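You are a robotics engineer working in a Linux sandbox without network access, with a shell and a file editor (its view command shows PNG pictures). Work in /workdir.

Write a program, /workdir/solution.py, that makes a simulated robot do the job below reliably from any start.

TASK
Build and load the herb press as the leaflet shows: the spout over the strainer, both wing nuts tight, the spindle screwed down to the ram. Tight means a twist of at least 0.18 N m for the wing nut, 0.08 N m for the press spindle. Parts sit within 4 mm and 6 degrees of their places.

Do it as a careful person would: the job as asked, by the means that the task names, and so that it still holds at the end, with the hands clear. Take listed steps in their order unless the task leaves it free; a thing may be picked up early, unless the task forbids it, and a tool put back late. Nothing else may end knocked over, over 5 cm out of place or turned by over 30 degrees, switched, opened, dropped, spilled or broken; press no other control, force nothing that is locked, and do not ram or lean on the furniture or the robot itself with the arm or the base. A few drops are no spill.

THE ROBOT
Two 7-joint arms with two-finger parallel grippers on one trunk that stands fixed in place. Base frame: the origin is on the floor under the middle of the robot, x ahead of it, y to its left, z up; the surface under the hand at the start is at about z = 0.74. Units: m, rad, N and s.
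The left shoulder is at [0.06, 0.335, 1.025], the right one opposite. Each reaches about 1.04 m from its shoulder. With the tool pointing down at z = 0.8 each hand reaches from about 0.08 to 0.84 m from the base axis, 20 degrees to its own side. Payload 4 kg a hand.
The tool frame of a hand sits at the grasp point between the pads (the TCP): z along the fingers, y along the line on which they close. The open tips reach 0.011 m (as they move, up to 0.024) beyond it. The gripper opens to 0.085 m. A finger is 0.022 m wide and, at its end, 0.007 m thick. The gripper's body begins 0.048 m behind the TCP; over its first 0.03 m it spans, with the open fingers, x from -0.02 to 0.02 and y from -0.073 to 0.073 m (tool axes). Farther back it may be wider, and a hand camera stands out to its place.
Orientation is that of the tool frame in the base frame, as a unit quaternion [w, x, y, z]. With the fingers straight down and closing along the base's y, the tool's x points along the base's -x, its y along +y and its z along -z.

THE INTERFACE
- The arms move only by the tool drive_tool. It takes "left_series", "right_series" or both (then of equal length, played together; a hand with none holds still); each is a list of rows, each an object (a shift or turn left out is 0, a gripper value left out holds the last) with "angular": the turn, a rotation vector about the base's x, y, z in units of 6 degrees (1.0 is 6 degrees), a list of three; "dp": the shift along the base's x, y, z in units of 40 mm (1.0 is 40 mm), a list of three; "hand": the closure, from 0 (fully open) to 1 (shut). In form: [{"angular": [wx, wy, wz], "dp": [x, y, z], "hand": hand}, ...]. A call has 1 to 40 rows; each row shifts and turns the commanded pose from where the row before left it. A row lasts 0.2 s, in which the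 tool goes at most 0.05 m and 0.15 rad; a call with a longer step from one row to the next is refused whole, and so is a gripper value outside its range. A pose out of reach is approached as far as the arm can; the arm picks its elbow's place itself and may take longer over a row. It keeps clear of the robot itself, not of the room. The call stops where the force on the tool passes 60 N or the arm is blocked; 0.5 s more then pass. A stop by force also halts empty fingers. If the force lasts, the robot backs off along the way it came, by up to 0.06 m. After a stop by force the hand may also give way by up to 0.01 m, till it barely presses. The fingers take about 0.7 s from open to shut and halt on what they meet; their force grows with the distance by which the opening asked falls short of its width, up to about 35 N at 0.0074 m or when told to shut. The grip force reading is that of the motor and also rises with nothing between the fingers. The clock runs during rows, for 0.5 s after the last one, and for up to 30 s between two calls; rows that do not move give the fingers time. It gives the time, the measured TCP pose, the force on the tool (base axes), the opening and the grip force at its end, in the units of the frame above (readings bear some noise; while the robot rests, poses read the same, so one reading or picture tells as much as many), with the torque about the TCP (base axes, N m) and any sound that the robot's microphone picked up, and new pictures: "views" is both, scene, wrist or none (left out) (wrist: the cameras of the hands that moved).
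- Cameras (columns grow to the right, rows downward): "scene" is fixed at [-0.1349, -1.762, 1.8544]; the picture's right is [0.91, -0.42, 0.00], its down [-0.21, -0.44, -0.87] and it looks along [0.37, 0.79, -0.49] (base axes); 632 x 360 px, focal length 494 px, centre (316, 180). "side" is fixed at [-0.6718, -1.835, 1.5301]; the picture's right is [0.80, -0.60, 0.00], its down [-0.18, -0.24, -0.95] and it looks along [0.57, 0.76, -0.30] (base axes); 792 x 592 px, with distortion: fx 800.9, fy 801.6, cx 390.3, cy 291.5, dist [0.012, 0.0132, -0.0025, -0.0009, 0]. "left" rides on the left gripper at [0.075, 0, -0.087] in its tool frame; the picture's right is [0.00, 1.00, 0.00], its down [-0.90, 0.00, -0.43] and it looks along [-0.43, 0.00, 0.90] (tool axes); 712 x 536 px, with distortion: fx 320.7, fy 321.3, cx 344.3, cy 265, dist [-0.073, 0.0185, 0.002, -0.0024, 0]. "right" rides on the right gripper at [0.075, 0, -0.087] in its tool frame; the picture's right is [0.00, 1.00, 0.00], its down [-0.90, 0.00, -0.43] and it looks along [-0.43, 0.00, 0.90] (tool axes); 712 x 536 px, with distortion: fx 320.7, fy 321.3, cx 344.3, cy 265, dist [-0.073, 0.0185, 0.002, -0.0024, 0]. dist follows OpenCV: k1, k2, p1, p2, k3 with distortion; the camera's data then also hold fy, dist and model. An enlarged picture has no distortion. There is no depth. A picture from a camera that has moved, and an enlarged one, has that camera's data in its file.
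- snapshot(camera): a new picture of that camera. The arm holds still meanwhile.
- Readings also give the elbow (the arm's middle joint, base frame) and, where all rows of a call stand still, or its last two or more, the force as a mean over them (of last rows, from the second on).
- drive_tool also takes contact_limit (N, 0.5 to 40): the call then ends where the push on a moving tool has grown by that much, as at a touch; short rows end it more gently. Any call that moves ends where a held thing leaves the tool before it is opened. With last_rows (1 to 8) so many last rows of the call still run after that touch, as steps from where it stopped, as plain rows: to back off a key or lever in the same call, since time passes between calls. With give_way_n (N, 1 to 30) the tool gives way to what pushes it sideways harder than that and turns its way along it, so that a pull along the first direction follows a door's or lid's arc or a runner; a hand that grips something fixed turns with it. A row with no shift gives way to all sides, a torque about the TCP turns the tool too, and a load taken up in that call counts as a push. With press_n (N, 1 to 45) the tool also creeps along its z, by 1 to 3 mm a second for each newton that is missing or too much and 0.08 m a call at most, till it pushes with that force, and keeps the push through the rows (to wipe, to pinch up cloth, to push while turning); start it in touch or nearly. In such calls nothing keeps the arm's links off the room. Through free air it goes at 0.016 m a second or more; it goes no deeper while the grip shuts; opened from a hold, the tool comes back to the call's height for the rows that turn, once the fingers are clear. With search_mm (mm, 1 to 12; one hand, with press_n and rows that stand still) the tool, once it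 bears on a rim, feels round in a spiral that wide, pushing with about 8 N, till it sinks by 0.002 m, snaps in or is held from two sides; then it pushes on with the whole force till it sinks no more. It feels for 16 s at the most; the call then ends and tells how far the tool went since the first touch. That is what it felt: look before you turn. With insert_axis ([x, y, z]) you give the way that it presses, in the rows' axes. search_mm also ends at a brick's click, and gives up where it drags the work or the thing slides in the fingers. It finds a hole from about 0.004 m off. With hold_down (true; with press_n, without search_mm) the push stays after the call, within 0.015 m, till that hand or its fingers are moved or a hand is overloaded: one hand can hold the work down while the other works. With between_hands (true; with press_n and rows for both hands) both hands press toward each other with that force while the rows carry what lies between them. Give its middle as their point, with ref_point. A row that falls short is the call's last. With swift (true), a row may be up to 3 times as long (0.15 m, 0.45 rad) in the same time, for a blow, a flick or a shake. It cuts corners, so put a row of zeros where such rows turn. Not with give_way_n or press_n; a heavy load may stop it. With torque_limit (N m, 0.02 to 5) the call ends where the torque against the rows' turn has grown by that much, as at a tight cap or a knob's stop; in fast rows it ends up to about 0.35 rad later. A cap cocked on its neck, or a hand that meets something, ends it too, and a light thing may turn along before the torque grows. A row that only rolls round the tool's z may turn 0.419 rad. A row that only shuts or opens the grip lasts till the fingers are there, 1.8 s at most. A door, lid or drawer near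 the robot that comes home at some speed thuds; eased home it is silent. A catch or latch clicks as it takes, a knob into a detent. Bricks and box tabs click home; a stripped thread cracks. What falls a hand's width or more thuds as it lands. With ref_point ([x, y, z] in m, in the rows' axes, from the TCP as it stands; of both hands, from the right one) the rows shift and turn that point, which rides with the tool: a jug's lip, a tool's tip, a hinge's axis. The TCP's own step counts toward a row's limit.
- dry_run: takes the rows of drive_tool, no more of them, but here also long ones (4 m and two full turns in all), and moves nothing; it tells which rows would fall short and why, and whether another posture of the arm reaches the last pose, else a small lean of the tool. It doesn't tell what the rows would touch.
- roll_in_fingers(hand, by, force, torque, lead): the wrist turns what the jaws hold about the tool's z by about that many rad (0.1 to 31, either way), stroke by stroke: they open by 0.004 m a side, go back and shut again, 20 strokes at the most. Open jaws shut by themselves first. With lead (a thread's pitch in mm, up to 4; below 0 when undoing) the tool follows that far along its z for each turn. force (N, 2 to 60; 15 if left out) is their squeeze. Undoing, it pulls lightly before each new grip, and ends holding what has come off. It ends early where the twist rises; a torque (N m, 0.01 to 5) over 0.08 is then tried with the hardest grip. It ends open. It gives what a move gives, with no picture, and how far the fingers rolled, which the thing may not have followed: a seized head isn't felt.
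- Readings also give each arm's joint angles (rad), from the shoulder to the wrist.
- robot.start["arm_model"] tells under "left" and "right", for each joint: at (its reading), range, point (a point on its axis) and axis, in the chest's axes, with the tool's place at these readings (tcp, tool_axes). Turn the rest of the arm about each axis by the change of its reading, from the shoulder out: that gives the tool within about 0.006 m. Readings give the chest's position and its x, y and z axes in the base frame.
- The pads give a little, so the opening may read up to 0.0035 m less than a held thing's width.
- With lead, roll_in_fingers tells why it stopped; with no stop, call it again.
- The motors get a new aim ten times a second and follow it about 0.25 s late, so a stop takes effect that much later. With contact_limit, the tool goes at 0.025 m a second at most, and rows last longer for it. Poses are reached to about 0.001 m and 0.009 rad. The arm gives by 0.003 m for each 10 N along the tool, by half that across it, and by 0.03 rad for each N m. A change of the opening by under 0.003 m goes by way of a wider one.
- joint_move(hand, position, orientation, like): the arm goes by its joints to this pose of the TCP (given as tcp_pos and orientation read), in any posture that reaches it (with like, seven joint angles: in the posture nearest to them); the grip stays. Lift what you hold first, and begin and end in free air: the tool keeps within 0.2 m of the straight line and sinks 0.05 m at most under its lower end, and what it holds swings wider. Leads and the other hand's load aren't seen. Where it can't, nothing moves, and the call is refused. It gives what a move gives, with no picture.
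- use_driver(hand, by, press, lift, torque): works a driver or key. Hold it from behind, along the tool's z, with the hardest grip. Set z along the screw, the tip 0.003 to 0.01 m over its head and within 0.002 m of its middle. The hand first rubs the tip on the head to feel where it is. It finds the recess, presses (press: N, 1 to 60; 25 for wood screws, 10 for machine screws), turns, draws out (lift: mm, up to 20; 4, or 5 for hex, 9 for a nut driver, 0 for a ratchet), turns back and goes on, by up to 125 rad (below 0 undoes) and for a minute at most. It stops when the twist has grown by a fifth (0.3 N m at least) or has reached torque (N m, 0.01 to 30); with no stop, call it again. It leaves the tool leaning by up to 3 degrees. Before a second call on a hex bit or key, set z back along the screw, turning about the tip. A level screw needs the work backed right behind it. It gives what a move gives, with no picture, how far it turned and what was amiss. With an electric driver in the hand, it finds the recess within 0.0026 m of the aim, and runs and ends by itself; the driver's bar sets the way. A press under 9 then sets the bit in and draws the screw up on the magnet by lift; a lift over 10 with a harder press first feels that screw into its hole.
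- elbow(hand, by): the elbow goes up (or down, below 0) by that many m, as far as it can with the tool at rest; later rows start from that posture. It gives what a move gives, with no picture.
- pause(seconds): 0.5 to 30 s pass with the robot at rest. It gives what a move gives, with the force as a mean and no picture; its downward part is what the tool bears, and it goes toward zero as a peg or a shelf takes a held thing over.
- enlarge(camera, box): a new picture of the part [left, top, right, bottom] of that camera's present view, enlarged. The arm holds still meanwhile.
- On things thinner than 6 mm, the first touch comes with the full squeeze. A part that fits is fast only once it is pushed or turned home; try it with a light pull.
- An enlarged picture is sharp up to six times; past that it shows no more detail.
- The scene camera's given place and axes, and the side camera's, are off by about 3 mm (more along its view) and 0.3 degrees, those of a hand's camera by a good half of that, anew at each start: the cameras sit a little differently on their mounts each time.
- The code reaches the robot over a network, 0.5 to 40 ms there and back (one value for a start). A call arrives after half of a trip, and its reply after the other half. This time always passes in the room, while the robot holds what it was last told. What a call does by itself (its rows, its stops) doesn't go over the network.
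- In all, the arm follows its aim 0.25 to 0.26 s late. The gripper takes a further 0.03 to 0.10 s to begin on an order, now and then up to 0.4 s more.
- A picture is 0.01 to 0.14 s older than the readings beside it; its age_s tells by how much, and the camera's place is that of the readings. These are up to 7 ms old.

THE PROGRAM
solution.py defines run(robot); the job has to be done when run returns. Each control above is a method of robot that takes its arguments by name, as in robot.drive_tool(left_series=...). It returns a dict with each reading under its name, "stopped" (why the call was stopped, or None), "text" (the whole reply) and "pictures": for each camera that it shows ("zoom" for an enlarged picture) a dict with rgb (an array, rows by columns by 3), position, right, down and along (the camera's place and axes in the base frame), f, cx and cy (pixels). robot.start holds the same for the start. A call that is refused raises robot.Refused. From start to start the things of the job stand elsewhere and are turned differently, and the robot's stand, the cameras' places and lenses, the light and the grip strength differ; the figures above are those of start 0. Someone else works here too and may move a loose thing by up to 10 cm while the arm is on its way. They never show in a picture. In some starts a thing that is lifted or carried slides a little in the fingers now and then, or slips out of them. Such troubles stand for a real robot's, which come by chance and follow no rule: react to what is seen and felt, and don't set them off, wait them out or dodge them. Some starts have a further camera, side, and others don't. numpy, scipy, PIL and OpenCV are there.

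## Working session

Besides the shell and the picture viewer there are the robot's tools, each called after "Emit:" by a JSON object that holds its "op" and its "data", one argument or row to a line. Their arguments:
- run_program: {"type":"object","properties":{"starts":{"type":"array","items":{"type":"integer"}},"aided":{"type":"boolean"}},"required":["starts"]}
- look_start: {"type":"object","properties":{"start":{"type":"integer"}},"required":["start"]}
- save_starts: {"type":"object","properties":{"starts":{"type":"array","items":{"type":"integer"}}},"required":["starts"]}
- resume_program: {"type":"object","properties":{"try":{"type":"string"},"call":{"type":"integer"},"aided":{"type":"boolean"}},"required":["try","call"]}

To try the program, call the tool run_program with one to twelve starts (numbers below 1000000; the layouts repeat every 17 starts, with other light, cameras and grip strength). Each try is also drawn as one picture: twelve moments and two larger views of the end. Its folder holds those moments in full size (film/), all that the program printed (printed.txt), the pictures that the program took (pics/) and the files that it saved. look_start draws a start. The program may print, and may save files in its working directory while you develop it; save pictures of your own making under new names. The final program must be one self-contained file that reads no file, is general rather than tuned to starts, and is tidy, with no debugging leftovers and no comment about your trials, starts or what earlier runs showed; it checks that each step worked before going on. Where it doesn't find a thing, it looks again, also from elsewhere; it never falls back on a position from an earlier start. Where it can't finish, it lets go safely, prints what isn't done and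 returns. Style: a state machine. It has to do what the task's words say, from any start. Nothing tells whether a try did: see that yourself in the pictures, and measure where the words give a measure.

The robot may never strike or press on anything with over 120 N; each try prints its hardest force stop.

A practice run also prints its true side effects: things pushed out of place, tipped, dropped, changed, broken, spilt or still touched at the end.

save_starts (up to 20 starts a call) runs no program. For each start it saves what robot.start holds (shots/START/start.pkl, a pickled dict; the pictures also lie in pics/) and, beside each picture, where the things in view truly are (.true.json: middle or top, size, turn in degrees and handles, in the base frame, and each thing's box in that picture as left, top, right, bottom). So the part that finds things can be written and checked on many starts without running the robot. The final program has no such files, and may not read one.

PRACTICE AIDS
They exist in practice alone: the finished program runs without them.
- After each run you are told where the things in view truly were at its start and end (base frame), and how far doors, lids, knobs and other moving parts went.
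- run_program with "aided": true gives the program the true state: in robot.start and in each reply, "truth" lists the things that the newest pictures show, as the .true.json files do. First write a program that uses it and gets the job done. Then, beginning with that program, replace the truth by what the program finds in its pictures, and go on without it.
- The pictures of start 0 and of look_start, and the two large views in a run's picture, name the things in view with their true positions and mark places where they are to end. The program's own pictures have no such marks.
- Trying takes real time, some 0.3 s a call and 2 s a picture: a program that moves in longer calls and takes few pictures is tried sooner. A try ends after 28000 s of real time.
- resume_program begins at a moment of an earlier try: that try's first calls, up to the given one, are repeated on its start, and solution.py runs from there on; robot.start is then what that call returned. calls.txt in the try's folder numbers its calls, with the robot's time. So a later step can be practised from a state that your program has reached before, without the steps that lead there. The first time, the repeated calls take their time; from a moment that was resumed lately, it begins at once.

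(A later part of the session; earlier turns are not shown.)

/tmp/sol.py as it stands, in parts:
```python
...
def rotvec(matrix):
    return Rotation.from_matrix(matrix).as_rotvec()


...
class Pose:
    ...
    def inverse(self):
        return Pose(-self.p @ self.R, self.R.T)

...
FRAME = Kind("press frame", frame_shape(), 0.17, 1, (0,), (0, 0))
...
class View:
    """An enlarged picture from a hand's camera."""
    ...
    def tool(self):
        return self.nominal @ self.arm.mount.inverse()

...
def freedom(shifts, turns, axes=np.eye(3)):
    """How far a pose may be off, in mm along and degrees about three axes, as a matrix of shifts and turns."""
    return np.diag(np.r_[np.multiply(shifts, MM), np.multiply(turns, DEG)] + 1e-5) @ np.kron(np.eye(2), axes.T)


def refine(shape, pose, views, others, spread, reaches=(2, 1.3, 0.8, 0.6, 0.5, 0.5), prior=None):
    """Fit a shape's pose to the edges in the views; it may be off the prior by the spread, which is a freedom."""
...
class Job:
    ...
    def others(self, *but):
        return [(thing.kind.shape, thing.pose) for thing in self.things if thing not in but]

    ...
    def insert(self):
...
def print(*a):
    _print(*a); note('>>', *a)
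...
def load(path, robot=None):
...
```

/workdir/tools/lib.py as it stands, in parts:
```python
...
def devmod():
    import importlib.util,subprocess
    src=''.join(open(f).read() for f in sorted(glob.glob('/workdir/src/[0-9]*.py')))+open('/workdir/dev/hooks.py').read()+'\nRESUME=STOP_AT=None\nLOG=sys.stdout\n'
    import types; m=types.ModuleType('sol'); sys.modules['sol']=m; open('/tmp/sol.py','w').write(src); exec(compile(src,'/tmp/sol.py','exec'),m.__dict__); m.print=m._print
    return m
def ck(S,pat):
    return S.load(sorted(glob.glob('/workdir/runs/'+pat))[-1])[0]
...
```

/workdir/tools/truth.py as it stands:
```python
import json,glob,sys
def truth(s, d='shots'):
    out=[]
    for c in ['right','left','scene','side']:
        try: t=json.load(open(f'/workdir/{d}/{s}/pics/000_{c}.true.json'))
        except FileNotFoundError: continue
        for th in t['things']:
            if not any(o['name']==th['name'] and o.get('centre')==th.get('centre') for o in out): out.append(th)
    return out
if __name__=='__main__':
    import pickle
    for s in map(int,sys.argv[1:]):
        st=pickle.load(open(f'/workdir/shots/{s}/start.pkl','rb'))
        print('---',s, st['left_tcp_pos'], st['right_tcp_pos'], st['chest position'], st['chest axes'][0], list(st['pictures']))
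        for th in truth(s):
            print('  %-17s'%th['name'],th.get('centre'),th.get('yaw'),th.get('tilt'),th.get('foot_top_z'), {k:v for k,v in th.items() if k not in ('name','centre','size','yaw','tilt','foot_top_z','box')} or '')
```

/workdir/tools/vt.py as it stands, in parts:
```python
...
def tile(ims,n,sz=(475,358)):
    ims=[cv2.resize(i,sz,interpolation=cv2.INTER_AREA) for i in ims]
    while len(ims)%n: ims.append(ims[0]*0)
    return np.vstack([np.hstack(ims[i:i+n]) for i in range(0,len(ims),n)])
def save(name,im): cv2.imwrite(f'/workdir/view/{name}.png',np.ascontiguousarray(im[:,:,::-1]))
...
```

```bash
cd /workdir; cat dev/hooks.py tools/mk.py tools/lib.py tools/sheet.py tools/ed.py dev/e1.py
```

```text
# ======== dev hooks
import pickle, time, os, sys, io, traceback
np.set_printoptions(precision=4, suppress=True, linewidth=250)
LOG = None
T0 = time.time()
CALLS = [0]
def fmt(a):
    if isinstance(a, (float, np.floating)): return '%.3g' % a
    if isinstance(a, np.ndarray): return '[' + ' '.join(('%.4f' if 0.02 < abs(a).max() < 1.3 and len(a) == 3 and 0.7 < a[2] < 1.3 and a[0] > 0.2 else '%.2f') % v for v in a.ravel()) + ']'
    if isinstance(a, (list, tuple)): return '(' + ' '.join(map(fmt, a)) + ')'
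    return str(a)
def note(*a):
    global LOG
    if LOG is None: LOG = open('log.txt', 'w')
    LOG.write(' '.join(map(fmt, a)) + '\n'); LOG.flush()
_print = print
def print(*a):
    _print(*a); note('>>', *a)
def trace(arm, n, options):
    r = arm.reply
    extra = [l for l in r['text'].split('\n') if not l.startswith(('left', 'right', 'chest', 'time_s'))]
    note('      .', CALLS[0], r['time_s'], arm.hand[0], n, options or '', arm.tool.p, 'yaw %.0f' % (arm.tool.yaw / DEG), 'gap %.1f' % (arm.gap * 1000), 'F', arm.force, 'M', arm.moment, 'q', arm.joints, *extra)
def show(name, view, kind, pose, others):
    im = (255 * (view.rgb / 255.) ** 0.75).astype(np.uint8)
    p, _ = view.edges(kind.shape, pose, others)
    for q in view.project(p): cv2.circle(im, tuple(int(v * 16) for v in q), 18, (255, 0, 0), -1, cv2.LINE_AA, 4)
    cv2.imwrite('v%03d_%s_%s.jpg' % (CALLS[0], name, kind.name.split()[-1]), im[:, :, ::-1])
class Counting:
    def __init__(s, robot): s.r = robot; s.start = robot.start; s.Refused = robot.Refused
    def __getattr__(s, name):
        f = getattr(s.r, name)
        def call(**k):
            CALLS[0] += 1
            return f(**k)
        return call
SAVED = {}
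class P(pickle.Pickler):
    def persistent_id(s, o):
        if isinstance(o, Counting): return ('robot',)
        if isinstance(o, Kind): return ('kind', o.name)
        if isinstance(o, State): return ('state', o.name)
        if isinstance(o, type) and o.__name__ in ('Job', 'Arm', 'Pose', 'View', 'Thing', 'Step', 'Grip'): return ('class', o.__name__)
        if isinstance(o, np.ndarray) and o.nbytes > 100000:
            if id(o) not in SAVED:
                SAVED[id(o)] = (o, os.path.abspath('a%d.npy' % len(SAVED)))
                if o.dtype == np.uint8: SAVED[id(o)] = (o, SAVED[id(o)][1][:-3] + 'png'); cv2.imwrite(SAVED[id(o)][1], o)
                else: SAVED[id(o)] = (o, None)
            return ('array', os.path.basename(SAVED[id(o)][1] or ''), o.shape)
def load(path, robot=None):
    cache = {}
    class U(pickle.Unpickler):
        def persistent_load(s, p):
            if p[0] == 'robot': return robot
            if p[0] == 'kind': return [k for k in FIXTURES + PARTS if k.name == p[1]][0]
            if p[0] == 'state': return State[p[1]]
            if p[0] == 'class': return globals()[p[1]]
            if not p[1]: return np.ones(p[2], np.float32)
            if p[1] not in cache: cache[p[1]] = cv2.imread(os.path.join(os.path.dirname(path), p[1]))
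            return cache[p[1]]
    return U(open(path, 'rb')).load()
def checkpoint(job, state):
    note('##', state.name, job.thing.kind.name if job.thing else '', 'call', CALLS[0], 'real %.0f' % (time.time() - T0), 'cpu %.0f' % time.process_time())
    P(open('c%03d_%s.pkl' % (CALLS[0], state.name), 'wb')).dump((job, state))
    if STOP_AT and STOP_AT(job, state): raise SystemExit
def run(robot):
    robot = Counting(robot)
    try:
        if RESUME:
            job, state = load(RESUME, robot); CALLS[0] = int(os.path.basename(RESUME)[1:].split('_')[0])
            fresh = leaflet_steps()
            for a, b in zip(job.steps, fresh): a.__dict__.update({k: v for k, v in b.__dict__.items() if k != 'thing'})
            for k, v in Job.__new__(Job).__dict__.items(): job.__dict__.setdefault(k, v)
            if 'experiment' in globals(): return experiment(job, state)
            job.run(state)
        else: Job(robot).run()
    except SystemExit: pass
    except Exception: note(traceback.format_exc()); raise
"""mk.py [final] [resume=path] [stop=expr] [exp=file]"""
import sys,glob,re
a=dict(x.split('=',1) if '=' in x else (x,1) for x in sys.argv[1:])
src=''.join(open(f).read() for f in sorted(glob.glob('/workdir/src/[0-9]*.py')))
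if 'final' in a: src=''.join(l for l in src.splitlines(True) if not l.rstrip().endswith('# dev'))
else:
    res=sorted(glob.glob('/workdir/runs/'+a['resume']))[-1] if 'resume' in a else None
    if res: print(res)
    src+=open('/workdir/dev/hooks.py').read()+f"\nRESUME={res!r}\nSTOP_AT={'lambda job,state: '+a['stop'] if 'stop' in a else None}\n"
    if 'exp' in a: src+=open(a['exp']).read()
open('/workdir/solution.py','w').write(src); compile(src,'s','exec'); print(len(src.splitlines()),'lines')
import glob,pickle,sys,math,json
sys.path.insert(0,'/workdir/tools')
from vt import *
from truth import truth
def build(upto='99'):
    src=''.join(open(f).read() for f in sorted(glob.glob('/workdir/src/[0-9]*.py')) if f.split('/')[-1][:2]<=upto)
    import os
    if not os.path.exists('/workdir/dev/built.py') or open('/workdir/dev/built.py').read()!=src: open('/workdir/dev/built.py','w').write(src)
    sys.path.insert(0,'/workdir/dev')
    import built
    return built
def overlay(S,view,items,k=1,others=()):
    im=cv2.resize(view.rgb,None,fx=k,fy=k,interpolation=cv2.INTER_CUBIC)
    im=(255*(im/255.)**0.75).astype(np.uint8)
    for shape,pose in items:
        p,_=view.edges(shape,pose,others)
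        for q in view.project(p): cv2.circle(im,tuple(int(v*16) for v in ((q+.5)*k-.5)),20,(255,0,0),-1,cv2.LINE_AA,4)
    return im
class FakeArm:
    def __init__(s,S,hand,gap=0.085):
        s.hand=hand; s.gap=gap; s.mount_error=S.Pose(); s.mount=S.Pose([.0751,0,-.0875],S.rot(np.array([-349.1,-349.05,1542.15])/1000))
def record(S):
    c0=S.Shape.circle
    def circle(self,r,z,x=0,y=0,**k):
        self.__dict__.setdefault('circs',[]).append((r,z,x,y)); return c0(self,r,z,x,y,**k)
    S.Shape.circle=circle
def edge_report(S,shape,poses,views,others=(),reach=1.0,xy=0):
    rows={}
    if not isinstance(poses,list): poses=[poses]*len(views)
    for v,pose in zip(views,poses):
        pts,ac=v.edges(shape,pose,others)
        if len(pts)<8: continue
        off,con=v.find_edges(pts,ac,reach/1000)
        loc=pose.local(pts)*1000; a=ac@pose.R
        for l,aa,o,c in zip(loc,a,off,con):
            key=None
            for r,z,x,y in getattr(shape,'circs',[]):
                if abs(np.hypot(l[0]-x,l[1]-y)-r)<1e-3 and abs(l[2]-z)<1e-3: key=('circle',r,z,x,y); break
            else:
                for r,m in shape.sides:
                    x,y=m[0,:2]*1000
                    if abs(np.hypot(l[0]-x,l[1]-y)-r*1000)<1e-3: key=('side',round(r*1000,2),0,round(x),round(y)); break
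            if key: rad=S.unit([l[0]-x,l[1]-y,0])
            else:
                e=shape.edge_points*1000; j=np.argmin(np.linalg.norm(e-l,axis=1)); t=shape.edge_tangents[j]
                rad=S.unit(np.cross(t,[0,0,1])); rad=rad*np.sign(rad@l); key=('line',*(rad*(rad@l))[:2].round(0).astype(int).tolist(),round(float(l[2]),1) if abs(t[2])<1e-6 else 'slope')
            rows.setdefault(key,[]).append((aa@rad,aa[2],o*1000,c,*(aa[:2]*(key[0]!='line')*xy)))
    for k,r in sorted(rows.items(),key=str):
        r=np.array(r)
        if len(r)<8: continue
        w=r[:,3]**2/(r[:,3]**2+.12**2); x=np.zeros(4); A=r[:,[0,1,4,5]]
        for it in range(8):
            e=r[:,2]-A@x; ww=w/(1+(e/0.3)**2)
            x=np.linalg.solve(A.T@(A*ww[:,None])+0.02*np.eye(4),A.T@(ww*r[:,2]))
        print('   ',*k,'| n',len(r),('dr %.2f dz %.2f'+' dx %.2f dy %.2f'*xy)%tuple(x[:2+2*xy]),'con %.2f'%np.median(r[:,3]),'inl %.2f'%np.mean((abs(e)<.35)&(r[:,3]>.08)))
NAMES={'press frame':'frame','press ram':'ram','press beam':'beam','brass collar':'collar','wing nut':'nut','press spindle':'spindle','stave basket':'basket','oil cup':'cup','brass strainer':'strainer','drip pan':'pan','drain disc':'disc','herb bag':'bag','teal parts tray':'teal','cream parts tray':'cream'}
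def true_pose(S,t):
    k=NAMES[t['name']]
    pose=S.flat([*t['centre'][:2],t['foot_top_z'][0]],t['yaw']*S.DEG)
    if t['tilt']>1 and k in('beam','nut'): pose.p[2]=t['centre'][2]-.0103
    if k=='pan': pose=pose.shifted(pose.R[:,1]*.013)
    return k,pose
def devmod():
    import importlib.util,subprocess
    src=''.join(open(f).read() for f in sorted(glob.glob('/workdir/src/[0-9]*.py')))+open('/workdir/dev/hooks.py').read()+'\nRESUME=STOP_AT=None\nLOG=sys.stdout\n'
    import types; m=types.ModuleType('sol'); sys.modules['sol']=m; open('/tmp/sol.py','w').write(src); exec(compile(src,'/tmp/sol.py','exec'),m.__dict__); m.print=m._print
    return m
def ck(S,pat):
    return S.load(sorted(glob.glob('/workdir/runs/'+pat))[-1])[0]
def vrect(v,o,ur,vr,s=10,grid=2,R=np.eye(3),axes=(0,1)):
    c=v.camera; d=dict(position=c.p,right=c.R[:,0],down=c.R[:,1],along=c.R[:,2],f=v.f,cx=v.centre[0]-.5,cy=v.centre[1]-.5,rgb=v.rgb)
    return rect(d,o,R[:,axes[0]],R[:,axes[1]],ur,vr,s,grid)
"""sheet.py RUNGLOB FILEGLOB[,FILEGLOB] [cols] [w]"""
import sys,glob,cv2,os,numpy as np
sys.path.insert(0,'/workdir/tools')
from vt import *
fs=[f for d in sorted(glob.glob('/workdir/runs/'+sys.argv[1])) for g in sys.argv[2].split(',') for f in sorted(glob.glob(d+'/'+g))]
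n=int(sys.argv[3]) if len(sys.argv)>3 else 4; w=int(sys.argv[4]) if len(sys.argv)>4 else 1600//n
ims=[]
for f in fs[:30]:
    im=cv2.imread(f)[:,:,::-1]; im=cv2.resize(im,(w,w*3//4),interpolation=cv2.INTER_AREA).copy()
    cv2.putText(im,f.split('runs/')[1][:3]+' '+os.path.basename(f)[:-4],(3,14),0,0.45,(255,255,0),1); ims.append(im)
save('sheet',tile(ims,n,(w,w*3//4))); print(len(fs))
def edit(f,*pairs):
    f='/workdir/src/'+f if '/' not in f else f
    p=open(f).read()
    for a,b in zip(pairs[::2],pairs[1::2]):
        assert p.count(a)==1,(f,a,p.count(a))
        p=p.replace(a,b)
    open(f,'w').write(p)
def between(f,a,b,new):
    f='/workdir/src/'+f if '/' not in f else f
    p=open(f).read(); assert p.count(a)==1,(a,p.count(a)); i=p.index(a); j=p.index(b,i+len(a)) if b else len(p)
    open(f,'w').write(p[:i]+new+p[j:])
def experiment(job,state):
    arm=job.arm; rng=np.random.default_rng(1); out=[]
    job.travel(arm, arm.rolled((*job.frame.pose.p[:2],0.96),0.0).turned(EZ*0))
    cmd=np.zeros(3)
    for i in range(24):
        d=rng.normal(size=3)*[0.7,0.7,0.7]*MM*(1 if i<12 else 0.0)
        if i>=12: d=d+EZ*(0.015 if i%2==0 else -0.015)
        n=1 if i<12 else 10
        arm.drive([{'dp':(d/n/0.04).tolist()}]*n+STILL); cmd+=d
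        tcp=arm.tool
        v=arm.look(job.frame.middle-0.03*EZ,0.11)
        out.append((cmd.copy(),tcp,v))
    P(open('exp.pkl','wb')).dump((out,job))
```

```bash
cd /workdir; cat > dev/t20.py <<'E'
import sys; sys.path.insert(0,'/workdir/tools')
from lib import *
S=devmod(); out,job=S.load('/workdir/runs/014_start11/exp.pkl')
import numpy as np
MM=.001
fr=job.frame; others=job.others(fr)
c0=None
for cmd,tcp,v in out:
    fit=S.refine(S.FRAME.shape,fr.pose,[v],others,S.freedom((4,4,4),(1,1,2)))
    fit2=S.refine(S.FRAME.shape,fr.pose,[v],others,S.ON_TABLE)
    # camera pose relative to frame => true tool
    true=fr.pose@fit.inverse()@v.tool
    if c0 is None: c0=(tcp.p-cmd, v.tool.p-cmd, true.p-cmd, tcp.R,v.tool.R,true.R)
    print(np.round(cmd/MM,1),'tcp',np.round((tcp.p-cmd-c0[0])/MM,2),np.round(S.rotvec(tcp.R@c0[3].T)*1000,1),'cam',np.round((v.tool.p-cmd-c0[1])/MM,2),np.round(S.rotvec(v.tool.R@c0[4].T)*1000,1),'vis',np.round((true.p-cmd-c0[2])/MM,2),np.round(S.rotvec(true.R@c0[5].T)*1000,1),'fit',np.round((fit2.p-fr.pose.p)[:2]/MM,2))
E
python dev/t20.py
```

```text
[0.2 0.6 0.2] tcp [0. 0. 0.] [0. 0. 0.] cam [0. 0. 0.] [0. 0. 0.] vis [0. 0. 0.] [0. 0. 0.] fit [-0.06  0.06]
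[-0.7  1.2  0.5] tcp [ 0.31  0.77 -0.61] [0. 0. 0.] cam [ 0.1   0.46 -0.11] [0.1 0.2 0.3] vis [ 0.14  0.47 -0.22] [-0.2 -0.3 -0.3] fit [-0.2  0.1]
[-1.   1.6  0.8] tcp [-0.41  0.16  0.33] [0. 0. 0.] cam [-0.69  0.62  0.45] [-0.2  0.   0.4] vis [-0.38  0.13  0.29] [ 0.4  0.9 -0.8] fit [-0.21  0.38]
[-0.8  1.6  1.2] tcp [-0.62  0.14 -0.15] [0. 0. 0.] cam [-0.81  0.6  -0.03] [-0.2  0.2  0.4] vis [-0.58  0.16 -0.05] [ 0.1  0.8 -0.7] fit [-0.16  0.39]
[-1.4  1.5  0.8] tcp [-1.    0.55  0.29] [0. 0. 0.] cam [-1.07  0.62  0.58] [-0.1 -0.1  0.4] vis [-1.04  0.44  0.53] [ 0.4  0.1 -0.3] fit [-0.06  0.16]
[-0.9  1.5  0.6] tcp [-0.52  0.13  0.29] [0. 0. 0.] cam [-0.53  0.4   0.61] [-0.1  0.3  0.3] vis [-0.5   0.22  0.64] [ 0.2  0.2 -0.4] fit [-0.11  0.14]
[-1.5  1.4  0.6] tcp [0.03 0.31 0.39] [0. 0. 0.] cam [-0.07  0.59  0.79] [-0.   0.1  0.3] vis [0.09 0.5  0.76] [-0.2  0.2 -0.4] fit [-0.17  0.18]
[-1.7  2.3  1.3] tcp [0.52 0.7  0.88] [0. 0. 0.] cam [0.43 0.57 1.09] [-0.1  0.1  0.4] vis [0.6  0.57 0.9 ] [-0.3  1.1 -0.8] fit [-0.07  0.04]
[-3.6  1.   1.2] tcp [0.02 1.02 0.9 ] [0. 0. 0.] cam [0.22 1.32 1.1 ] [0.2 0.2 0.3] vis [0.22 1.14 1.13] [ 0.2  0.1 -0.4] fit [-0.06  0.23]
[-3.9  1.1  1.4] tcp [0.31 0.87 0.65] [0. 0. 0.] cam [0.5  1.16 0.87] [0.1 0.4 0.4] vis [0.52 1.   0.82] [-0.1  0.5 -0.3] fit [-0.07  0.24]
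[-2.4  0.3  1.1] tcp [-0.17  0.75  0.82] [0. 0. 0.] cam [-0.24  0.66  1.21] [-0.8  1.   0.4] vis [-0.17  0.71  1.06] [-0.7  0.8 -0.2] fit [-0.21  0.  ]
[-1.   0.8  1.6] tcp [-0.3   1.    0.25] [0. 0. 0.] cam [-0.53  1.34  0.61] [-0.5  0.5  0.3] vis [-0.36  1.34  0.47] [-1.2  0.7 -0.5] fit [-0.21  0.18]
[-1.   0.8 16.6] tcp [0.1  0.9  0.25] [0. 0. 0.] cam [-0.    0.78  0.76] [0.  0.2 0.3] vis [0.14 0.78 0.58] [-0.5  0.1 -0.2] fit [-0.2   0.11]
[-1.   0.8  1.6] tcp [0.2  0.4  0.75] [0. 0. 0.] cam [-0.02  0.45  0.79] [-0.4  0.4  0.3] vis [0.12 0.34 0.79] [ 0.   0.4 -0.4] fit [-0.18  0.09]
[-1.   0.8 16.6] tcp [ 0.2  -0.    1.05] [0. 0. 0.] cam [0.13 0.28 1.44] [ 0.  -0.2  0.3] vis [ 0.19 -0.02  1.39] [ 0.  -0.2 -0.4] fit [-0.11  0.31]
[-1.   0.8  1.6] tcp [-0.3   1.    0.55] [0. 0. 0.] cam [-0.3   1.04  0.79] [-0.3  0.3  0.5] vis [-0.32  0.88  0.88] [-0.4  0.2 -0.4] fit [-0.06  0.23]
[-1.   0.8 16.6] tcp [0.5  0.6  0.05] [-1.8 -0.8 -0. ] cam [0.3  0.48 0.48] [-1.7  0.8  1.2] vis [0.41 0.96 0.66] [-2.2  1.   0.8] fit [-0.03 -0.36]
[-1.   0.8  1.6] tcp [0.3  0.7  0.65] [0. 0. 0.] cam [-0.13  0.43  0.81] [-0.5  0.5  0.4] vis [0.04 0.45 0.77] [-0.1  0.3 -0.4] fit [-0.22 -0.03]
[-1.   0.8 16.6] tcp [0.9  0.5  1.35] [0. 0. 0.] cam [0.83 0.16 1.45] [-0.1 -0.1  0.5] vis [0.93 0.27 1.55] [-0.3 -0.4 -0.6] fit [-0.16 -0.06]
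[-1.   0.8  1.6] tcp [0.2  0.7  0.45] [0. 0. 0.] cam [0.   0.93 0.49] [-0.4  0.4  0.6] vis [0.16 0.58 0.6 ] [-0.1  1.1 -0.8] fit [-0.01  0.32]
[-1.   0.8 16.6] tcp [-0.9   0.5   0.05] [0. 0. 0.] cam [-0.84  0.64  0.15] [-0.1 -0.2  0.8] vis [-0.74  0.65  0.27] [-1.1  0.1 -0.5] fit [-0.04  0.22]
[-1.   0.8  1.6] tcp [ 0.1   0.4  -0.05] [0. 0. 0.] cam [-0.09  0.66  0.07] [-0.2  0.2  0.4] vis [-0.05  0.41 -0.01] [ 0.2  0.5 -0.9] fit [-0.03  0.23]
[-1.   0.8 16.6] tcp [0.2  0.1  0.05] [0. 0. 0.] cam [0.14 0.35 0.06] [-0.3 -0.1  0.5] vis [0.1  0.18 0.33] [-0.7 -0.4 -0.1] fit [0.   0.31]
[-1.   0.8  1.6] tcp [ 0.3   0.2  -0.55] [0. 0. 0.] cam [ 0.2   0.05 -0.32] [-0.3  0.1  0.3] vis [ 0.5   0.02 -0.4 ] [ 0.1  0.8 -1. ] fit [-0.18  0.02]
```

```bash
cd /workdir; grep -v '^      \.' runs/013_start11/log.txt | cut -c1-220 | tail -150 | head -150; ls runs/013_start11 | grep -v '^a' | tr '\n' ' ' | cut -c1-3000
```

```text
load (0.669 0.448) ([0.26 0.18 -0.36] [0.19 0.18 -0.00]) ([-2.37 0.34 5.81] [-0.33 -8.50 1.75])
aim True 0.0408 [0.5951 -0.0275 0.7980] tool yaw 144
load (0.724 0.733) ([0.08 0.04 -0.12] [0.05 0.12 -0.00]) ([0.06 0.07 -0.10] [-0.10 0.09 -0.87])
## INSERT drip pan call 91 real 247 cpu 52
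lowered [0.50 0.59 0.37]
## CHECK drip pan call 94 real 254 cpu 52
check 0.794 (0.456 1) [-0.06 0.17 0.33] 0.275 0.0584
>> the drip pan is in place
## CHOOSE drip pan call 95 real 256 cpu 53
plan left cost 4.02 grip 1 0.0504 direct True open 0.0644 yaw 135 lean 0.824
## APPROACH drain disc call 95 real 259 cpu 56
sight drain disc 0.557 [0.46 -0.94 1.77]
   at [0.7081 0.1576 0.7396] tilt 0.345 views 8
plan left cost 4.1 grip 1 0.0504 direct True open 0.0644 yaw 135 lean 0.345
## GRASP drain disc call 98 real 274 cpu 60
sight drain disc 0.503 [0.7977 -0.8324 1.1785]
   at [0.7082 0.1575 0.7396] tilt 0.327 views 9
## CARRY drain disc call 102 real 286 cpu 61
aim True 2.94 [0.5951 -0.0273 0.8070] tool yaw 159
## ALIGN drain disc call 103 real 298 cpu 62
frame 0.383 [-0.12 -0.06 0.00] -0.0386
load (0.548 0.549) ([0.59 0.26 0.10] [-0.00 0.31 0.00]) ([0.42 0.30 0.48] [0.06 -0.72 -0.01])
aim True 3.18 [0.5949 -0.0274 0.8070] tool yaw 53.9
## CARRY drain disc call 105 real 302 cpu 63
aim True 3.18 [0.5949 -0.0274 0.8070] tool yaw 53.9
## ALIGN drain disc call 106 real 311 cpu 64
frame 0.364 [0.07 0.26 0.00] -0.136
load (0.478 0.483) ([0.12 0.02 0.07] [-0.03 -0.43 -0.00]) ([-0.11 0.08 0.33] [-0.28 -1.08 0.05])
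aim True 3.2 [0.5950 -0.0272 0.8070] tool yaw 53.8
load (0.41 0.263) ([-0.02 -0.00 0.04] [-0.04 -0.07 0.00]) ([-0.40 -0.40 -1.11] [0.76 -17.11 -0.04])
## INSERT drain disc call 114 real 329 cpu 66
lowered [-0.16 -0.08 1.44]
## CHECK drain disc call 117 real 337 cpu 66
check 0.505 (0.465 1) [-0.08 -0.20 0.67] 0.491 150
>> the drain disc is in place
## CHOOSE drain disc call 118 real 339 cpu 66
plan left cost 0.0871 grip 0 0.048 direct True open 0.062 yaw -180 lean 8.26
## APPROACH herb bag call 118 real 339 cpu 67
sight herb bag 0.607 [2.82 -0.39 4.08]
   at [0.6678 0.3711 0.7488] tilt 5.94 views 4
plan left cost 0.051 grip 0 0.048 direct True open 0.062 yaw -180 lean 5.94
## GRASP herb bag call 121 real 348 cpu 68
sight herb bag 0.539 [-1.34 0.44 -1.35]
   at [0.6661 0.3716 0.7470] tilt 4.73 views 5
## CARRY herb bag call 127 real 356 cpu 69
aim True 0.0511 [0.5949 -0.0274 0.8180] tool yaw -156
## ALIGN herb bag call 128 real 368 cpu 69
frame 0.358 [0.47 -0.03 -0.00] -0.0191
load (0.315 0.506) ([-0.07 0.12 -0.10] [0.02 -0.18 -0.00]) ([-8.96 0.51 2.53] [-0.45 -24.46 0.14])
aim True 1.15 [0.5954 -0.0274 0.8180] tool yaw 114
## CARRY herb bag call 130 real 374 cpu 70
aim True 1.15 [0.5954 -0.0274 0.8180] tool yaw 114
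## ALIGN herb bag call 131 real 383 cpu 70
frame 0.372 [-0.23 -0.32 -0.00] -0.173
load (0.54 0.579) ([0.10 0.05 -0.18] [0.02 0.13 -0.00]) ([-0.97 0.34 -2.88] [-0.71 -10.79 -0.04])
aim True 1.24 [0.5951 -0.0279 0.8180] tool yaw 174
## CARRY herb bag call 133 real 386 cpu 71
aim True 1.24 [0.5951 -0.0279 0.8180] tool yaw 174
## ALIGN herb bag call 134 real 394 cpu 72
frame 0.472 [-0.30 -0.10 0.00] 0.312
load (0.516 0.528) ([0.12 0.02 -0.16] [0.02 0.13 0.00]) ([0.60 -0.14 -1.09] [-0.53 -0.22 0.01])
aim True 1.25 [0.5949 -0.0278 0.8180] tool yaw 174
load (0.533 0.585) ([0.19 0.02 -0.18] [0.02 -0.19 -0.00]) ([-0.55 -0.20 -2.49] [0.72 -9.13 -0.02])
## INSERT herb bag call 143 real 414 cpu 73
lowered [-1.10 -0.22 4.71]
searched [-2.50 1.28 0.41]
## CHECK herb bag call 147 real 449 cpu 73
check 0.424 (0.464 0.95) [-0.23 0.83 0.02] 0.109 -87.7
>> the herb bag is in place
## CHOOSE herb bag call 148 real 450 cpu 73
plan right cost 1.14 grip 0 0.0585 direct True open 0.0725 yaw -105 lean 0.895
## APPROACH stave basket call 149 real 454 cpu 74
sight stave basket 0.296 [0.03 -1.01 -0.25]
   at [0.7209 -0.1772 0.7403] tilt 0.777 views 9
plan right cost 1.02 grip 0 0.0585 direct True open 0.0725 yaw -105 lean 0.777
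## GRASP stave basket call 152 real 462 cpu 76
sight stave basket 0.317 [0.84 -0.17 0.41]
   at [0.7211 -0.1771 0.7403] tilt 0.649 views 10
## CARRY stave basket call 156 real 468 cpu 77
aim True 0.382 [0.5949 -0.0278 0.8070] tool yaw -81.1
## ALIGN stave basket call 157 real 473 cpu 77
frame 0.306 [0.36 -0.04 -0.00] 0.0436
load (0.279 0.387) ([0.36 0.03 -0.08] [0.10 0.58 0.00]) ([-0.11 0.18 1.01] [-0.39 -1.10 0.02])
aim True 0.368 [0.5952 -0.0278 0.8070] tool yaw -66
load (0.374 0.313) ([0.09 -0.04 -0.05] [-0.02 0.13 -0.00]) ([0.37 0.27 0.04] [-0.97 0.91 0.02])
## INSERT stave basket call 164 real 483 cpu 78
lowered [0.02 0.43 1.22]
## CHECK stave basket call 167 real 493 cpu 78
check 0.429 (0.346 1) [-0.15 -0.25 0.65] 0.7 29.7
>> the stave basket is in place
## CHOOSE stave basket call 168 real 495 cpu 79
plan right cost 0.0023 grip 0 0.0237 direct True open 0.0377 yaw -60 lean 0.494
## APPROACH ram call 168 real 495 cpu 79
sight ram 0.411 [0.12 0.33 0.14]
   at [0.5061 -0.3142 0.7455] tilt 0.21 views 5
plan right cost 0.00212 grip 0 0.0237 direct True open 0.0377 yaw -60 lean 0.21
## GRASP ram call 171 real 501 cpu 80
sight ram 0.379 [0.32 -0.17 -0.06]
   at [0.5061 -0.3142 0.7455] tilt 0.341 views 6
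## CARRY ram call 175 real 508 cpu 81
aim True 0.00212 [0.5951 -0.0281 0.8430] tool yaw -66.1
## ALIGN ram call 176 real 516 cpu 82
frame 0.361 [0.11 0.70 0.00] 0.0938
load (0.499 0.544) ([-0.08 -0.09 -0.28] [-0.08 0.11 0.00]) ([0.29 -0.16 -0.54] [0.15 1.53 0.01])
aim True 7.17e-05 [0.5952 -0.0273 0.8430] tool yaw -66
load (0.603 0.625) ([0.17 -0.02 -0.20] [0.03 0.44 -0.00]) ([0.34 0.08 0.16] [-0.21 1.69 -0.01])
## INSERT ram call 185 real 528 cpu 83
lowered [-0.79 0.51 1.06]
## CHECK ram call 188 real 536 cpu 83
check 0.491 (0.354 1) [-0.52 -0.17 0.14] 0.324 30.2
>> the ram is in place
## CHOOSE ram call 189 real 538 cpu 83
plan right cost 0.0748 grip 0 0.0376 direct True open 0.0516 yaw 162 lean 3.29
## APPROACH beam call 189 real 538 cpu 83
sight beam 0.546 [0.89 0.47 0.46]
   at [0.4461 -0.4071 0.7554] tilt 2.94 views 3
plan right cost 0.054 grip 0 0.0376 direct True open 0.0516 yaw 162 lean 2.94
## GRASP beam call 192 real 545 cpu 85
sight beam 0.597 [0.97 0.62 0.21]
   at [0.4463 -0.4071 0.7553] tilt 2.79 views 4
## CARRY beam call 199 real 555 cpu 86
aim True 0.0538 [0.5955 -0.0270 0.8930] tool yaw -96
## ALIGN beam call 200 real 563 cpu 87
frame 0.411 [-0.11 0.29 0.00] -0.0333
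load (0.74 0.748) ([0.80 -0.11 0.12] [-0.06 -0.01 -0.02]) ([0.83 -0.15 0.10] [0.01 -0.34 -0.02])
aim True 0.0179 [0.5954 -0.0268 0.8930] tool yaw -96
load (0.708 0.711) ([0.04 -0.03 0.01] [-0.02 -0.07 0.00]) ([-0.01 -0.24 -0.00] [0.84 -0.31 -0.02])
## INSERT beam call 206 real 572 cpu 88
lowered [-0.05 -0.45 0.72]
## CHECK beam call 209 real 584 cpu 88
check 0.718 (0.528 1) [-0.41 -0.76 0.34] 0.144 0.0462
>> the beam is in place
## CHOOSE beam call 210 real 585 cpu 88
plan right cost 1.5 grip 0 0.0226 direct True open 0.0366 yaw -90 lean 0.721
## APPROACH collar call 210 real 590 cpu 93
sight collar 0.538 [0.03 3.37 7.20]
   at [0.4136 -0.1456 0.7450] tilt 3.92 views 6
plan right cost 1.5 grip 0 0.0226 direct True open 0.0366 yaw -90 lean 3.92
## GRASP collar call 213 real 599 cpu 95
sight collar 0.524 [0.55 0.34 -1.26]
   at [0.4136 -0.1466 0.7428] tilt 3.02 views 7
## CARRY collar call 218 real 607 cpu 96
aim True 1.5 [0.5870 -0.1063 0.9090] tool yaw -96
## ALIGN collar call 219 real 612 cpu 97
frame 0.412 [-0.06 -0.71 0.00] -0.00306
load (0.448 0.544) ([-0.28 -0.01 -0.12] [-0.02 0.34 -0.00]) ([1.69 -0.09 -2.52] [-0.52 3.55 0.03])
>> align: there is no free place to set the collar down
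## RECOVER collar call 221 real 643 cpu 125
## FINISH collar call 221 real 643 cpu 125
>> Not done: collar, collar, wing nut, wing nut, spindle
c000_SURVEY.pkl c026_CHOOSE.pkl c027_APPROACH.pkl c030_GRASP.pkl c035_CARRY.pkl c036_ALIGN.pkl c044_INSERT.pkl c047_CHECK.pkl c048_APPROACH.pkl c048_CHOOSE.pkl c051_GRASP.pkl c059_CARRY.pkl c060_ALIGN.pkl c062_CARRY.pkl c063_ALIGN.pkl c069_INSERT.pkl c072_CHECK.pkl c073_APPROACH.pkl c073_CHOOSE.pkl c076_GRASP.pkl c081_CARRY.pkl c083_ALIGN.pkl c091_INSERT.pkl c094_CHECK.pkl c095_APPROACH.pkl c095_CHOOSE.pkl c098_GRASP.pkl c102_CARRY.pkl c103_ALIGN.pkl c105_CARRY.pkl c106_ALIGN.pkl c114_INSERT.pkl c117_CHECK.pkl c118_APPROACH.pkl c118_CHOOSE.pkl c121_GRASP.pkl c127_CARRY.pkl c128_ALIGN.pkl c130_CARRY.pkl c131_ALIGN.pkl c133_CARRY.pkl c134_ALIGN.pkl c143_INSERT.pkl c147_CHECK.pkl c148_CHOOSE.pkl c149_APPROACH.pkl c152_GRASP.pkl c156_CARRY.pkl c157_ALIGN.pkl c164_INSERT.pkl c167_CHECK.pkl c168_APPROACH.pkl c168_CHOOSE.pkl c171_GRASP.pkl c175_CARRY.pkl c176_ALIGN.pkl c185_INSERT.pkl c188_CHECK.pkl c189_APPROACH.pkl c189_CHOOSE.pkl c192_GRASP.pkl c199_CARRY.pkl c200_ALIGN.pkl c206_INSERT.pkl c209_CHECK.pkl c210_APPROACH.pkl c210_CHOOSE.pkl c213_GRASP.pkl c218_CARRY.pkl c219_ALIGN.pkl c221_FINISH.pkl c221_RECOVER.pkl calls.txt film film.png log.txt pics printed.txt solution.py v030_sight_cup.jpg v032_sight_cup.jpg v037_frame_frame.jpg v038_load_cup.jpg v040_load_cup.jpg v048_check_cup.jpg v051_sight_strainer.jpg v053_sight_strainer.jpg v061_frame_frame.jpg v062_load_strainer.jpg v064_frame_frame.jpg v065_load_strainer.jpg v067_load_strainer.jpg v073_check_strainer.jpg v076_sight_pan.jpg v078_sight_pan.jpg v084_frame_frame.jpg v085_load_pan.jpg v087_load_pan.jpg v095_check_pan.jpg v098_sight_disc.jpg v100_sight_disc.jpg v104_frame_frame.jpg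 v105_load_disc.jpg v107_frame_frame.jpg v108_load_disc.jpg v110_load_disc.jpg v118_check_disc.jpg v121_sight_bag.jpg v123_sight_bag.jpg v129_frame_frame.jpg v130_load_bag.jpg v132_frame_frame.jpg v133_load_bag.jpg v135_frame_frame.jpg v136_load_bag.jpg v139_load_bag.jpg v148_check_bag.jpg v152_sight_basket.jpg v154_sight_basket.jpg v158_frame_frame.jpg v159_load_basket.jpg v161_load_basket.jpg v168_check_basket.jpg v171_sight_ram.jpg v173_sight_ram.jpg v177_frame_frame.jpg v178_load_ram.jpg v181_load_ram.jpg v189_check_ram.jpg v192_sight_beam.jpg v194_sight_beam.jpg v201_frame_frame.jpg v202_load_beam.jpg v206_load_beam.jpg v210_check_beam.jpg v213_sight_collar.jpg v215_sight_collar.jpg v220_frame_frame.jpg v221_load_collar.jpg 
```

```bash
cd /workdir; python tools/sheet.py '013*' 'v213*,v215*,v221*,v121*,v123*,v130*,v148*,v110*,v159*' 3 520
```

```text
9
```

View /workdir/view/sheet.png

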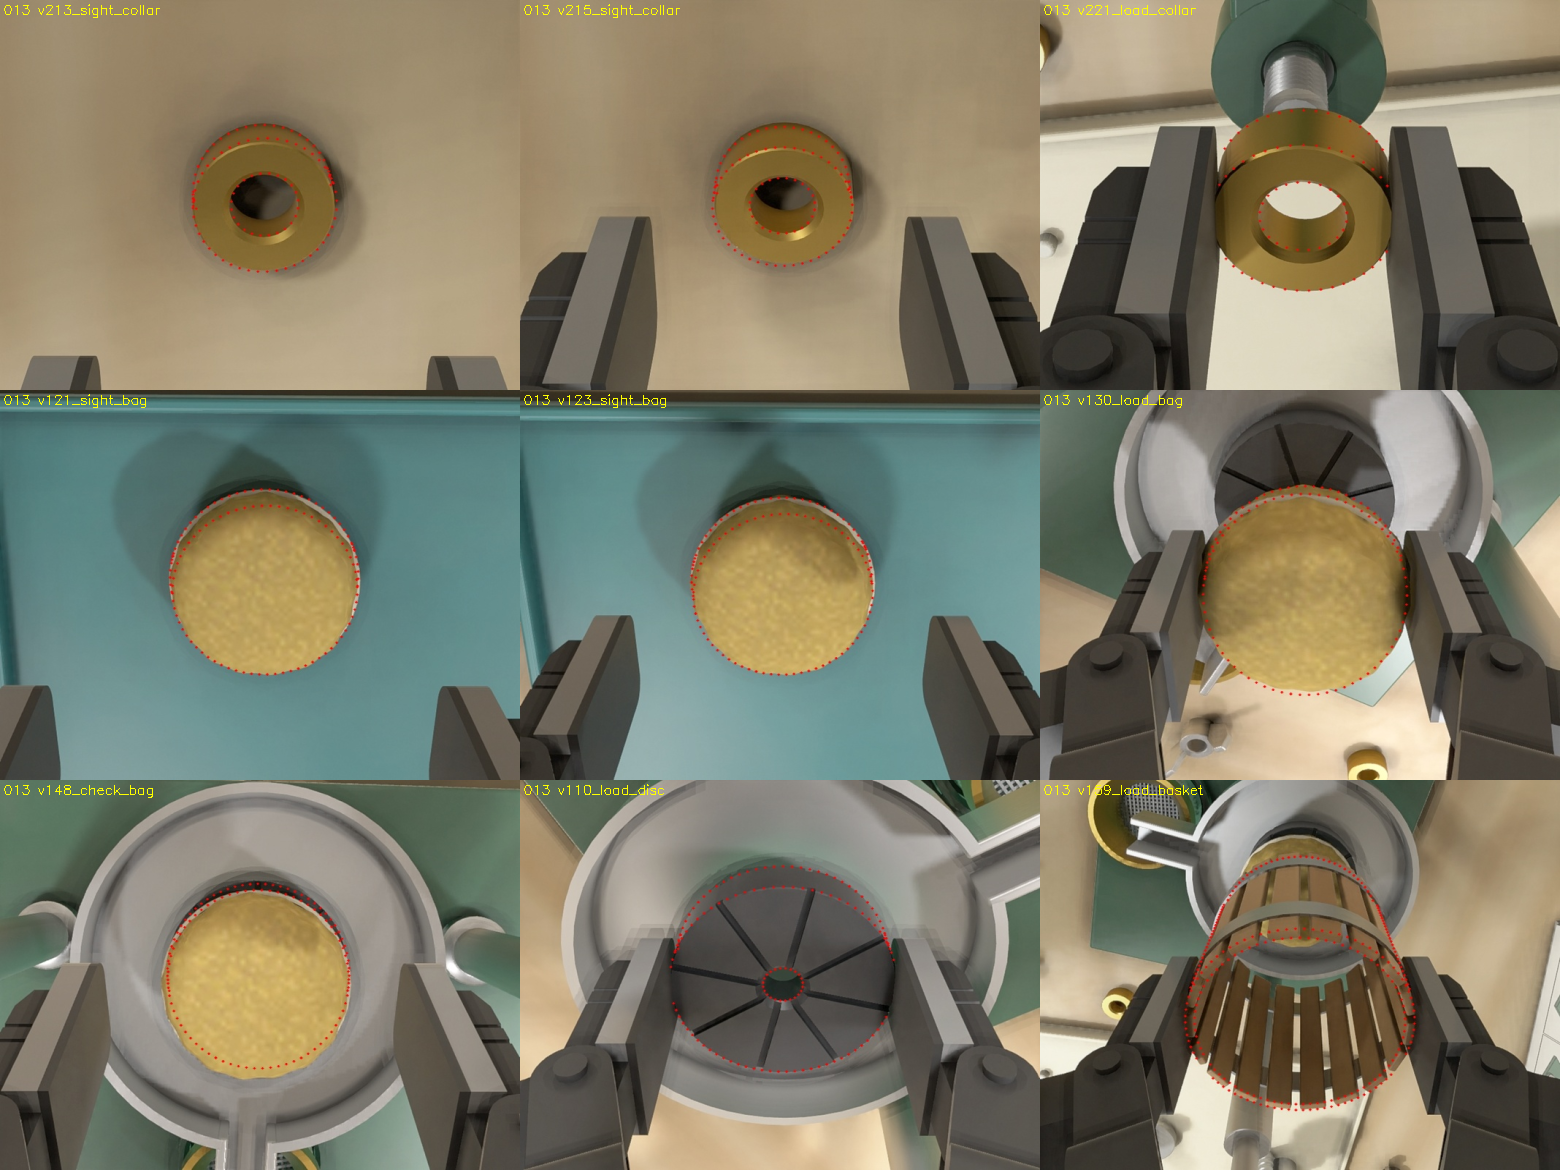

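```bash
cd /workdir; cat tools/truth.py; cat tools/vt.py | head -40; python - <<'E'
import sys; sys.path.insert(0,'/workdir/tools')
from truth import truth
for t in truth(11): print({k:v for k,v in t.items() if k not in('box',)})
E
```

```text
import json,glob,sys
def truth(s, d='shots'):
    out=[]
    for c in ['right','left','scene','side']:
        try: t=json.load(open(f'/workdir/{d}/{s}/pics/000_{c}.true.json'))
        except FileNotFoundError: continue
        for th in t['things']:
            if not any(o['name']==th['name'] and o.get('centre')==th.get('centre') for o in out): out.append(th)
    return out
if __name__=='__main__':
    import pickle
    for s in map(int,sys.argv[1:]):
        st=pickle.load(open(f'/workdir/shots/{s}/start.pkl','rb'))
        print('---',s, st['left_tcp_pos'], st['right_tcp_pos'], st['chest position'], st['chest axes'][0], list(st['pictures']))
        for th in truth(s):
            print('  %-17s'%th['name'],th.get('centre'),th.get('yaw'),th.get('tilt'),th.get('foot_top_z'), {k:v for k,v in th.items() if k not in ('name','centre','size','yaw','tilt','foot_top_z','box')} or '')
import numpy as np, cv2
def tile(ims,n,sz=(475,358)):
    ims=[cv2.resize(i,sz,interpolation=cv2.INTER_AREA) for i in ims]
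    while len(ims)%n: ims.append(ims[0]*0)
    return np.vstack([np.hstack(ims[i:i+n]) for i in range(0,len(ims),n)])
def save(name,im): cv2.imwrite(f'/workdir/view/{name}.png',np.ascontiguousarray(im[:,:,::-1]))
def proj(c,P):
    v=np.asarray(P)-c['position']; z=v@c['along']; x=v@c['right']/z; y=v@c['down']/z
    if 'dist' in c:
        k1,k2,p1,p2,k3=c['dist']; r=x*x+y*y; k=1+r*(k1+r*(k2+r*k3))
        x,y=x*k+2*p1*x*y+p2*(r+2*x*x),y*k+p1*(r+2*y*y)+2*p2*x*y
    return np.stack([c['cx']+c['f']*x,c['cy']+c.get('fy',c['f'])*y],-1)
def rect(c,o,u,v,ur,vr,s=8,grid=5):
    a=np.arange(ur[0],ur[1],1/s); b=np.arange(vr[1],vr[0],-1/s)
    P=np.array(o)+a[None,:,None]*np.array(u)/1000+b[:,None,None]*np.array(v)/1000
    m=proj(c,P).astype(np.float32)
    im=cv2.remap(c['rgb'],m[...,0],m[...,1],cv2.INTER_LINEAR)
    im=(255*(im/255.)**0.7).astype(np.uint8)
    if grid:
        o2=im.copy()
        for g in range(int(np.ceil(ur[0]/grid))*grid,int(ur[1])+1,grid):
            x=int((g-ur[0])*s); cv2.line(o2,(x,0),(x,im.shape[0]),(0,0,255) if g%(2*grid) else (255,0,0),1)
        for g in range(int(np.ceil(vr[0]/grid))*grid,int(vr[1])+1,grid):
            y=int((vr[1]-g)*s); cv2.line(o2,(0,y),(im.shape[1],y),(0,0,255) if g%(2*grid) else (255,0,0),1)
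        im=cv2.addWeighted(im,0.65,o2,0.35,0)
        for g in range(int(np.ceil(ur[0]/grid/2))*grid*2,int(ur[1])+1,grid*2): cv2.putText(im,str(g),(int((g-ur[0])*s)+2,12),0,0.4,(255,0,0),1)
        for g in range(int(np.ceil(vr[0]/grid/2))*grid*2,int(vr[1])+1,grid*2): cv2.putText(im,str(g),(2,int((vr[1]-g)*s)-2),0,0.4,(255,0,0),1)
    return im
def side(c,o,ur,vr,**k):
    d=np.array(o)-c['position']; d[2]=0; d/=np.linalg.norm(d)
    return rect(c,o,[d[1],-d[0],0],[0,0,1],ur,vr,**k)
def hcat(ims):
    h=max(i.shape[0] for i in ims); return np.hstack([np.pad(i,((0,h-i.shape[0]),(0,4),(0,0))) for i in ims])
def vcat(ims):
    w=max(i.shape[1] for i in ims); return np.vstack([np.pad(i,((0,4),(0,w-i.shape[1]),(0,0))) for i in ims])
{'name': 'press frame', 'centre': [0.567, -0.024, 0.833], 'size': [0.22, 0.18, 0.186], 'yaw': -96.0, 'tilt': 0, 'foot_top_z': [0.74, 0.926]}
{'name': 'oil cup', 'centre': [0.396, 0.086, 0.755], 'size': [0.046, 0.046, 0.03], 'yaw': 165.0, 'tilt': 0, 'foot_top_z': [0.74, 0.77]}
{'name': 'brass strainer', 'centre': [0.38, 0.165, 0.749], 'size': [0.05, 0.049, 0.018], 'yaw': 131.0, 'tilt': 0, 'foot_top_z': [0.74, 0.758]}
{'name': 'drip pan', 'centre': [0.546, 0.386, 0.757], 'size': [0.104, 0.13, 0.024], 'yaw': 19.0, 'tilt': 1, 'foot_top_z': [0.744, 0.77]}
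{'name': 'drain disc', 'centre': [0.709, 0.158, 0.745], 'size': [0.05, 0.05, 0.011], 'yaw': -60.0, 'tilt': 0, 'foot_top_z': [0.74, 0.751]}
{'name': 'herb bag', 'centre': [0.665, 0.371, 0.757], 'size': [0.048, 0.048, 0.025], 'yaw': 3.0, 'tilt': 0, 'foot_top_z': [0.745, 0.77]}
{'name': 'stave basket', 'centre': [0.722, -0.177, 0.767], 'size': [0.059, 0.059, 0.055], 'yaw': -7.0, 'tilt': 0, 'foot_top_z': [0.74, 0.795]}
{'name': 'press ram', 'centre': [0.507, -0.314, 0.766], 'size': [0.051, 0.051, 0.042], 'yaw': 78.0, 'tilt': 0, 'foot_top_z': [0.745, 0.787]}
{'name': 'press beam', 'centre': [0.446, -0.407, 0.765], 'size': [0.188, 0.037, 0.02], 'yaw': -18.0, 'tilt': 3, 'foot_top_z': [0.75, 0.779]}
{'name': 'brass collar', 'centre': [0.484, -0.174, 0.744], 'size': [0.022, 0.022, 0.009], 'yaw': -60.0, 'tilt': 0, 'foot_top_z': [0.74, 0.749]}
{'name': 'brass collar', 'centre': [0.414, -0.147, 0.744], 'size': [0.022, 0.022, 0.009], 'yaw': -39.0, 'tilt': 0, 'foot_top_z': [0.74, 0.749]}
{'name': 'wing nut', 'centre': [0.402, -0.05, 0.75], 'size': [0.047, 0.018, 0.021], 'yaw': -32.0, 'tilt': 0, 'foot_top_z': [0.74, 0.761]}
{'name': 'wing nut', 'centre': [0.733, -0.338, 0.75], 'size': [0.047, 0.018, 0.021], 'yaw': 120.0, 'tilt': 0, 'foot_top_z': [0.74, 0.761]}
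{'name': 'press spindle', 'centre': [0.612, -0.324, 0.784], 'size': [0.052, 0.052, 0.078], 'yaw': 77.0, 'tilt': 0, 'foot_top_z': [0.745, 0.823]}
{'name': 'cream parts tray', 'centre': [0.534, -0.324, 0.76], 'size': [0.24, 0.3, 0.04], 'yaw': -90.0, 'tilt': 0, 'foot_top_z': [0.74, 0.78]}
{'name': 'teal parts tray', 'centre': [0.562, 0.329, 0.746], 'size': [0.24, 0.3, 0.012], 'yaw': -90.0, 'tilt': 0, 'foot_top_z': [0.74, 0.752]}
```

```bash
cd /workdir; cat > dev/t21.py <<'E'
import sys; sys.path.insert(0,'/workdir/tools')
from lib import *
S=devmod(); import numpy as np
MM=.001
job=ck(S,'013*/c218_CARRY.pkl'); job0=ck(S,'013*/c213_GRASP.pkl')
# bag: side rectification from several views
jb=ck(S,'013*/c121_GRASP.pkl')
import os
print(sorted(os.listdir('/workdir/runs/013_start11/pics'))[:400:6])
th=jb.thing; print(th.pose.p,len(th.views))
E
python dev/t21.py; cat runs/013_start11/pics/$(ls runs/013_start11/pics | grep json | tail -1); sed -n 120,135p runs/013_start11/calls.txt | cut -c1-200
```

```text
['000_left.json', '000_side.json', '006_zoom.json', '010_zoom.json', '018_zoom.json', '027_zoom.json', '036_zoom.json', '046_zoom.json', '059_zoom.json', '065_zoom.json', '078_zoom.json', '089_zoom.json', '095_zoom.json', '105_zoom.json', '118_zoom.json', '126_zoom.json', '131_zoom.json', '144_zoom.json', '154_zoom.json', '159_zoom.json', '174_zoom.json', '181_zoom.json', '188_zoom.json', '199_zoom.json', '207_zoom.json', '221_zoom.json', '231_zoom.json', '241_zoom.json', '247_zoom.json']
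[0.6678 0.3711 0.7488] 4
{"position": [0.5947, -0.0293, 1.0582], "right": [0.9946, -0.1035, 0.0038], "down": [-0.0951, -0.8982, 0.4291], "along": [-0.0411, -0.4272, -0.9033], "f": 1410.5, "cx": 356.1, "cy": 40.3, "age_s": 0.029}120 235.4 s enlarge
121 235.6 s enlarge
122 237.9 s drive_tool
123 237.9 s enlarge
124 239.5 s drive_tool
125 240.7 s drive_tool
126 244.0 s drive_tool
127 244.9 s drive_tool
128 250.9 s drive_tool
129 250.9 s enlarge
130 251.0 s enlarge
131 256.9 s drive_tool
132 256.9 s enlarge
133 257.0 s enlarge
134 262.1 s drive_tool
135 262.1 s enlarge
```

```bash
cd /workdir; cat >> tools/lib.py <<'E'
def picview(S,run,n,arm):
    d=glob.glob('/workdir/runs/'+run)[-1]
    p=json.load(open(f'{d}/pics/{n:03d}_zoom.json')); p['rgb']=cv2.imread(f'{d}/pics/{n:03d}_zoom.png')[:,:,::-1].copy()
    return S.View(p,arm)
E
cat > dev/t21.py <<'E'
import sys; sys.path.insert(0,'/workdir/tools')
from lib import *
S=devmod(); import numpy as np,os
MM=.001
jb=ck(S,'013*/c121_GRASP.pkl')
ns=[int(f[:3]) for f in sorted(os.listdir('/workdir/runs/013_start11/pics')) if f.endswith('zoom.json')]
ns=[n for n in ns if 135<n<172]
ims=[]
for n in ns:
    v=picview(S,'013*',n,jb.arms[0]); im=v.rgb.copy(); cv2.putText(im,str(n),(10,50),0,1.5,(255,0,0),3); ims.append(im)
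save('sheet',tile(ims,6,(260,195)))
E
python dev/t21.py
```

```text
(no output)
```

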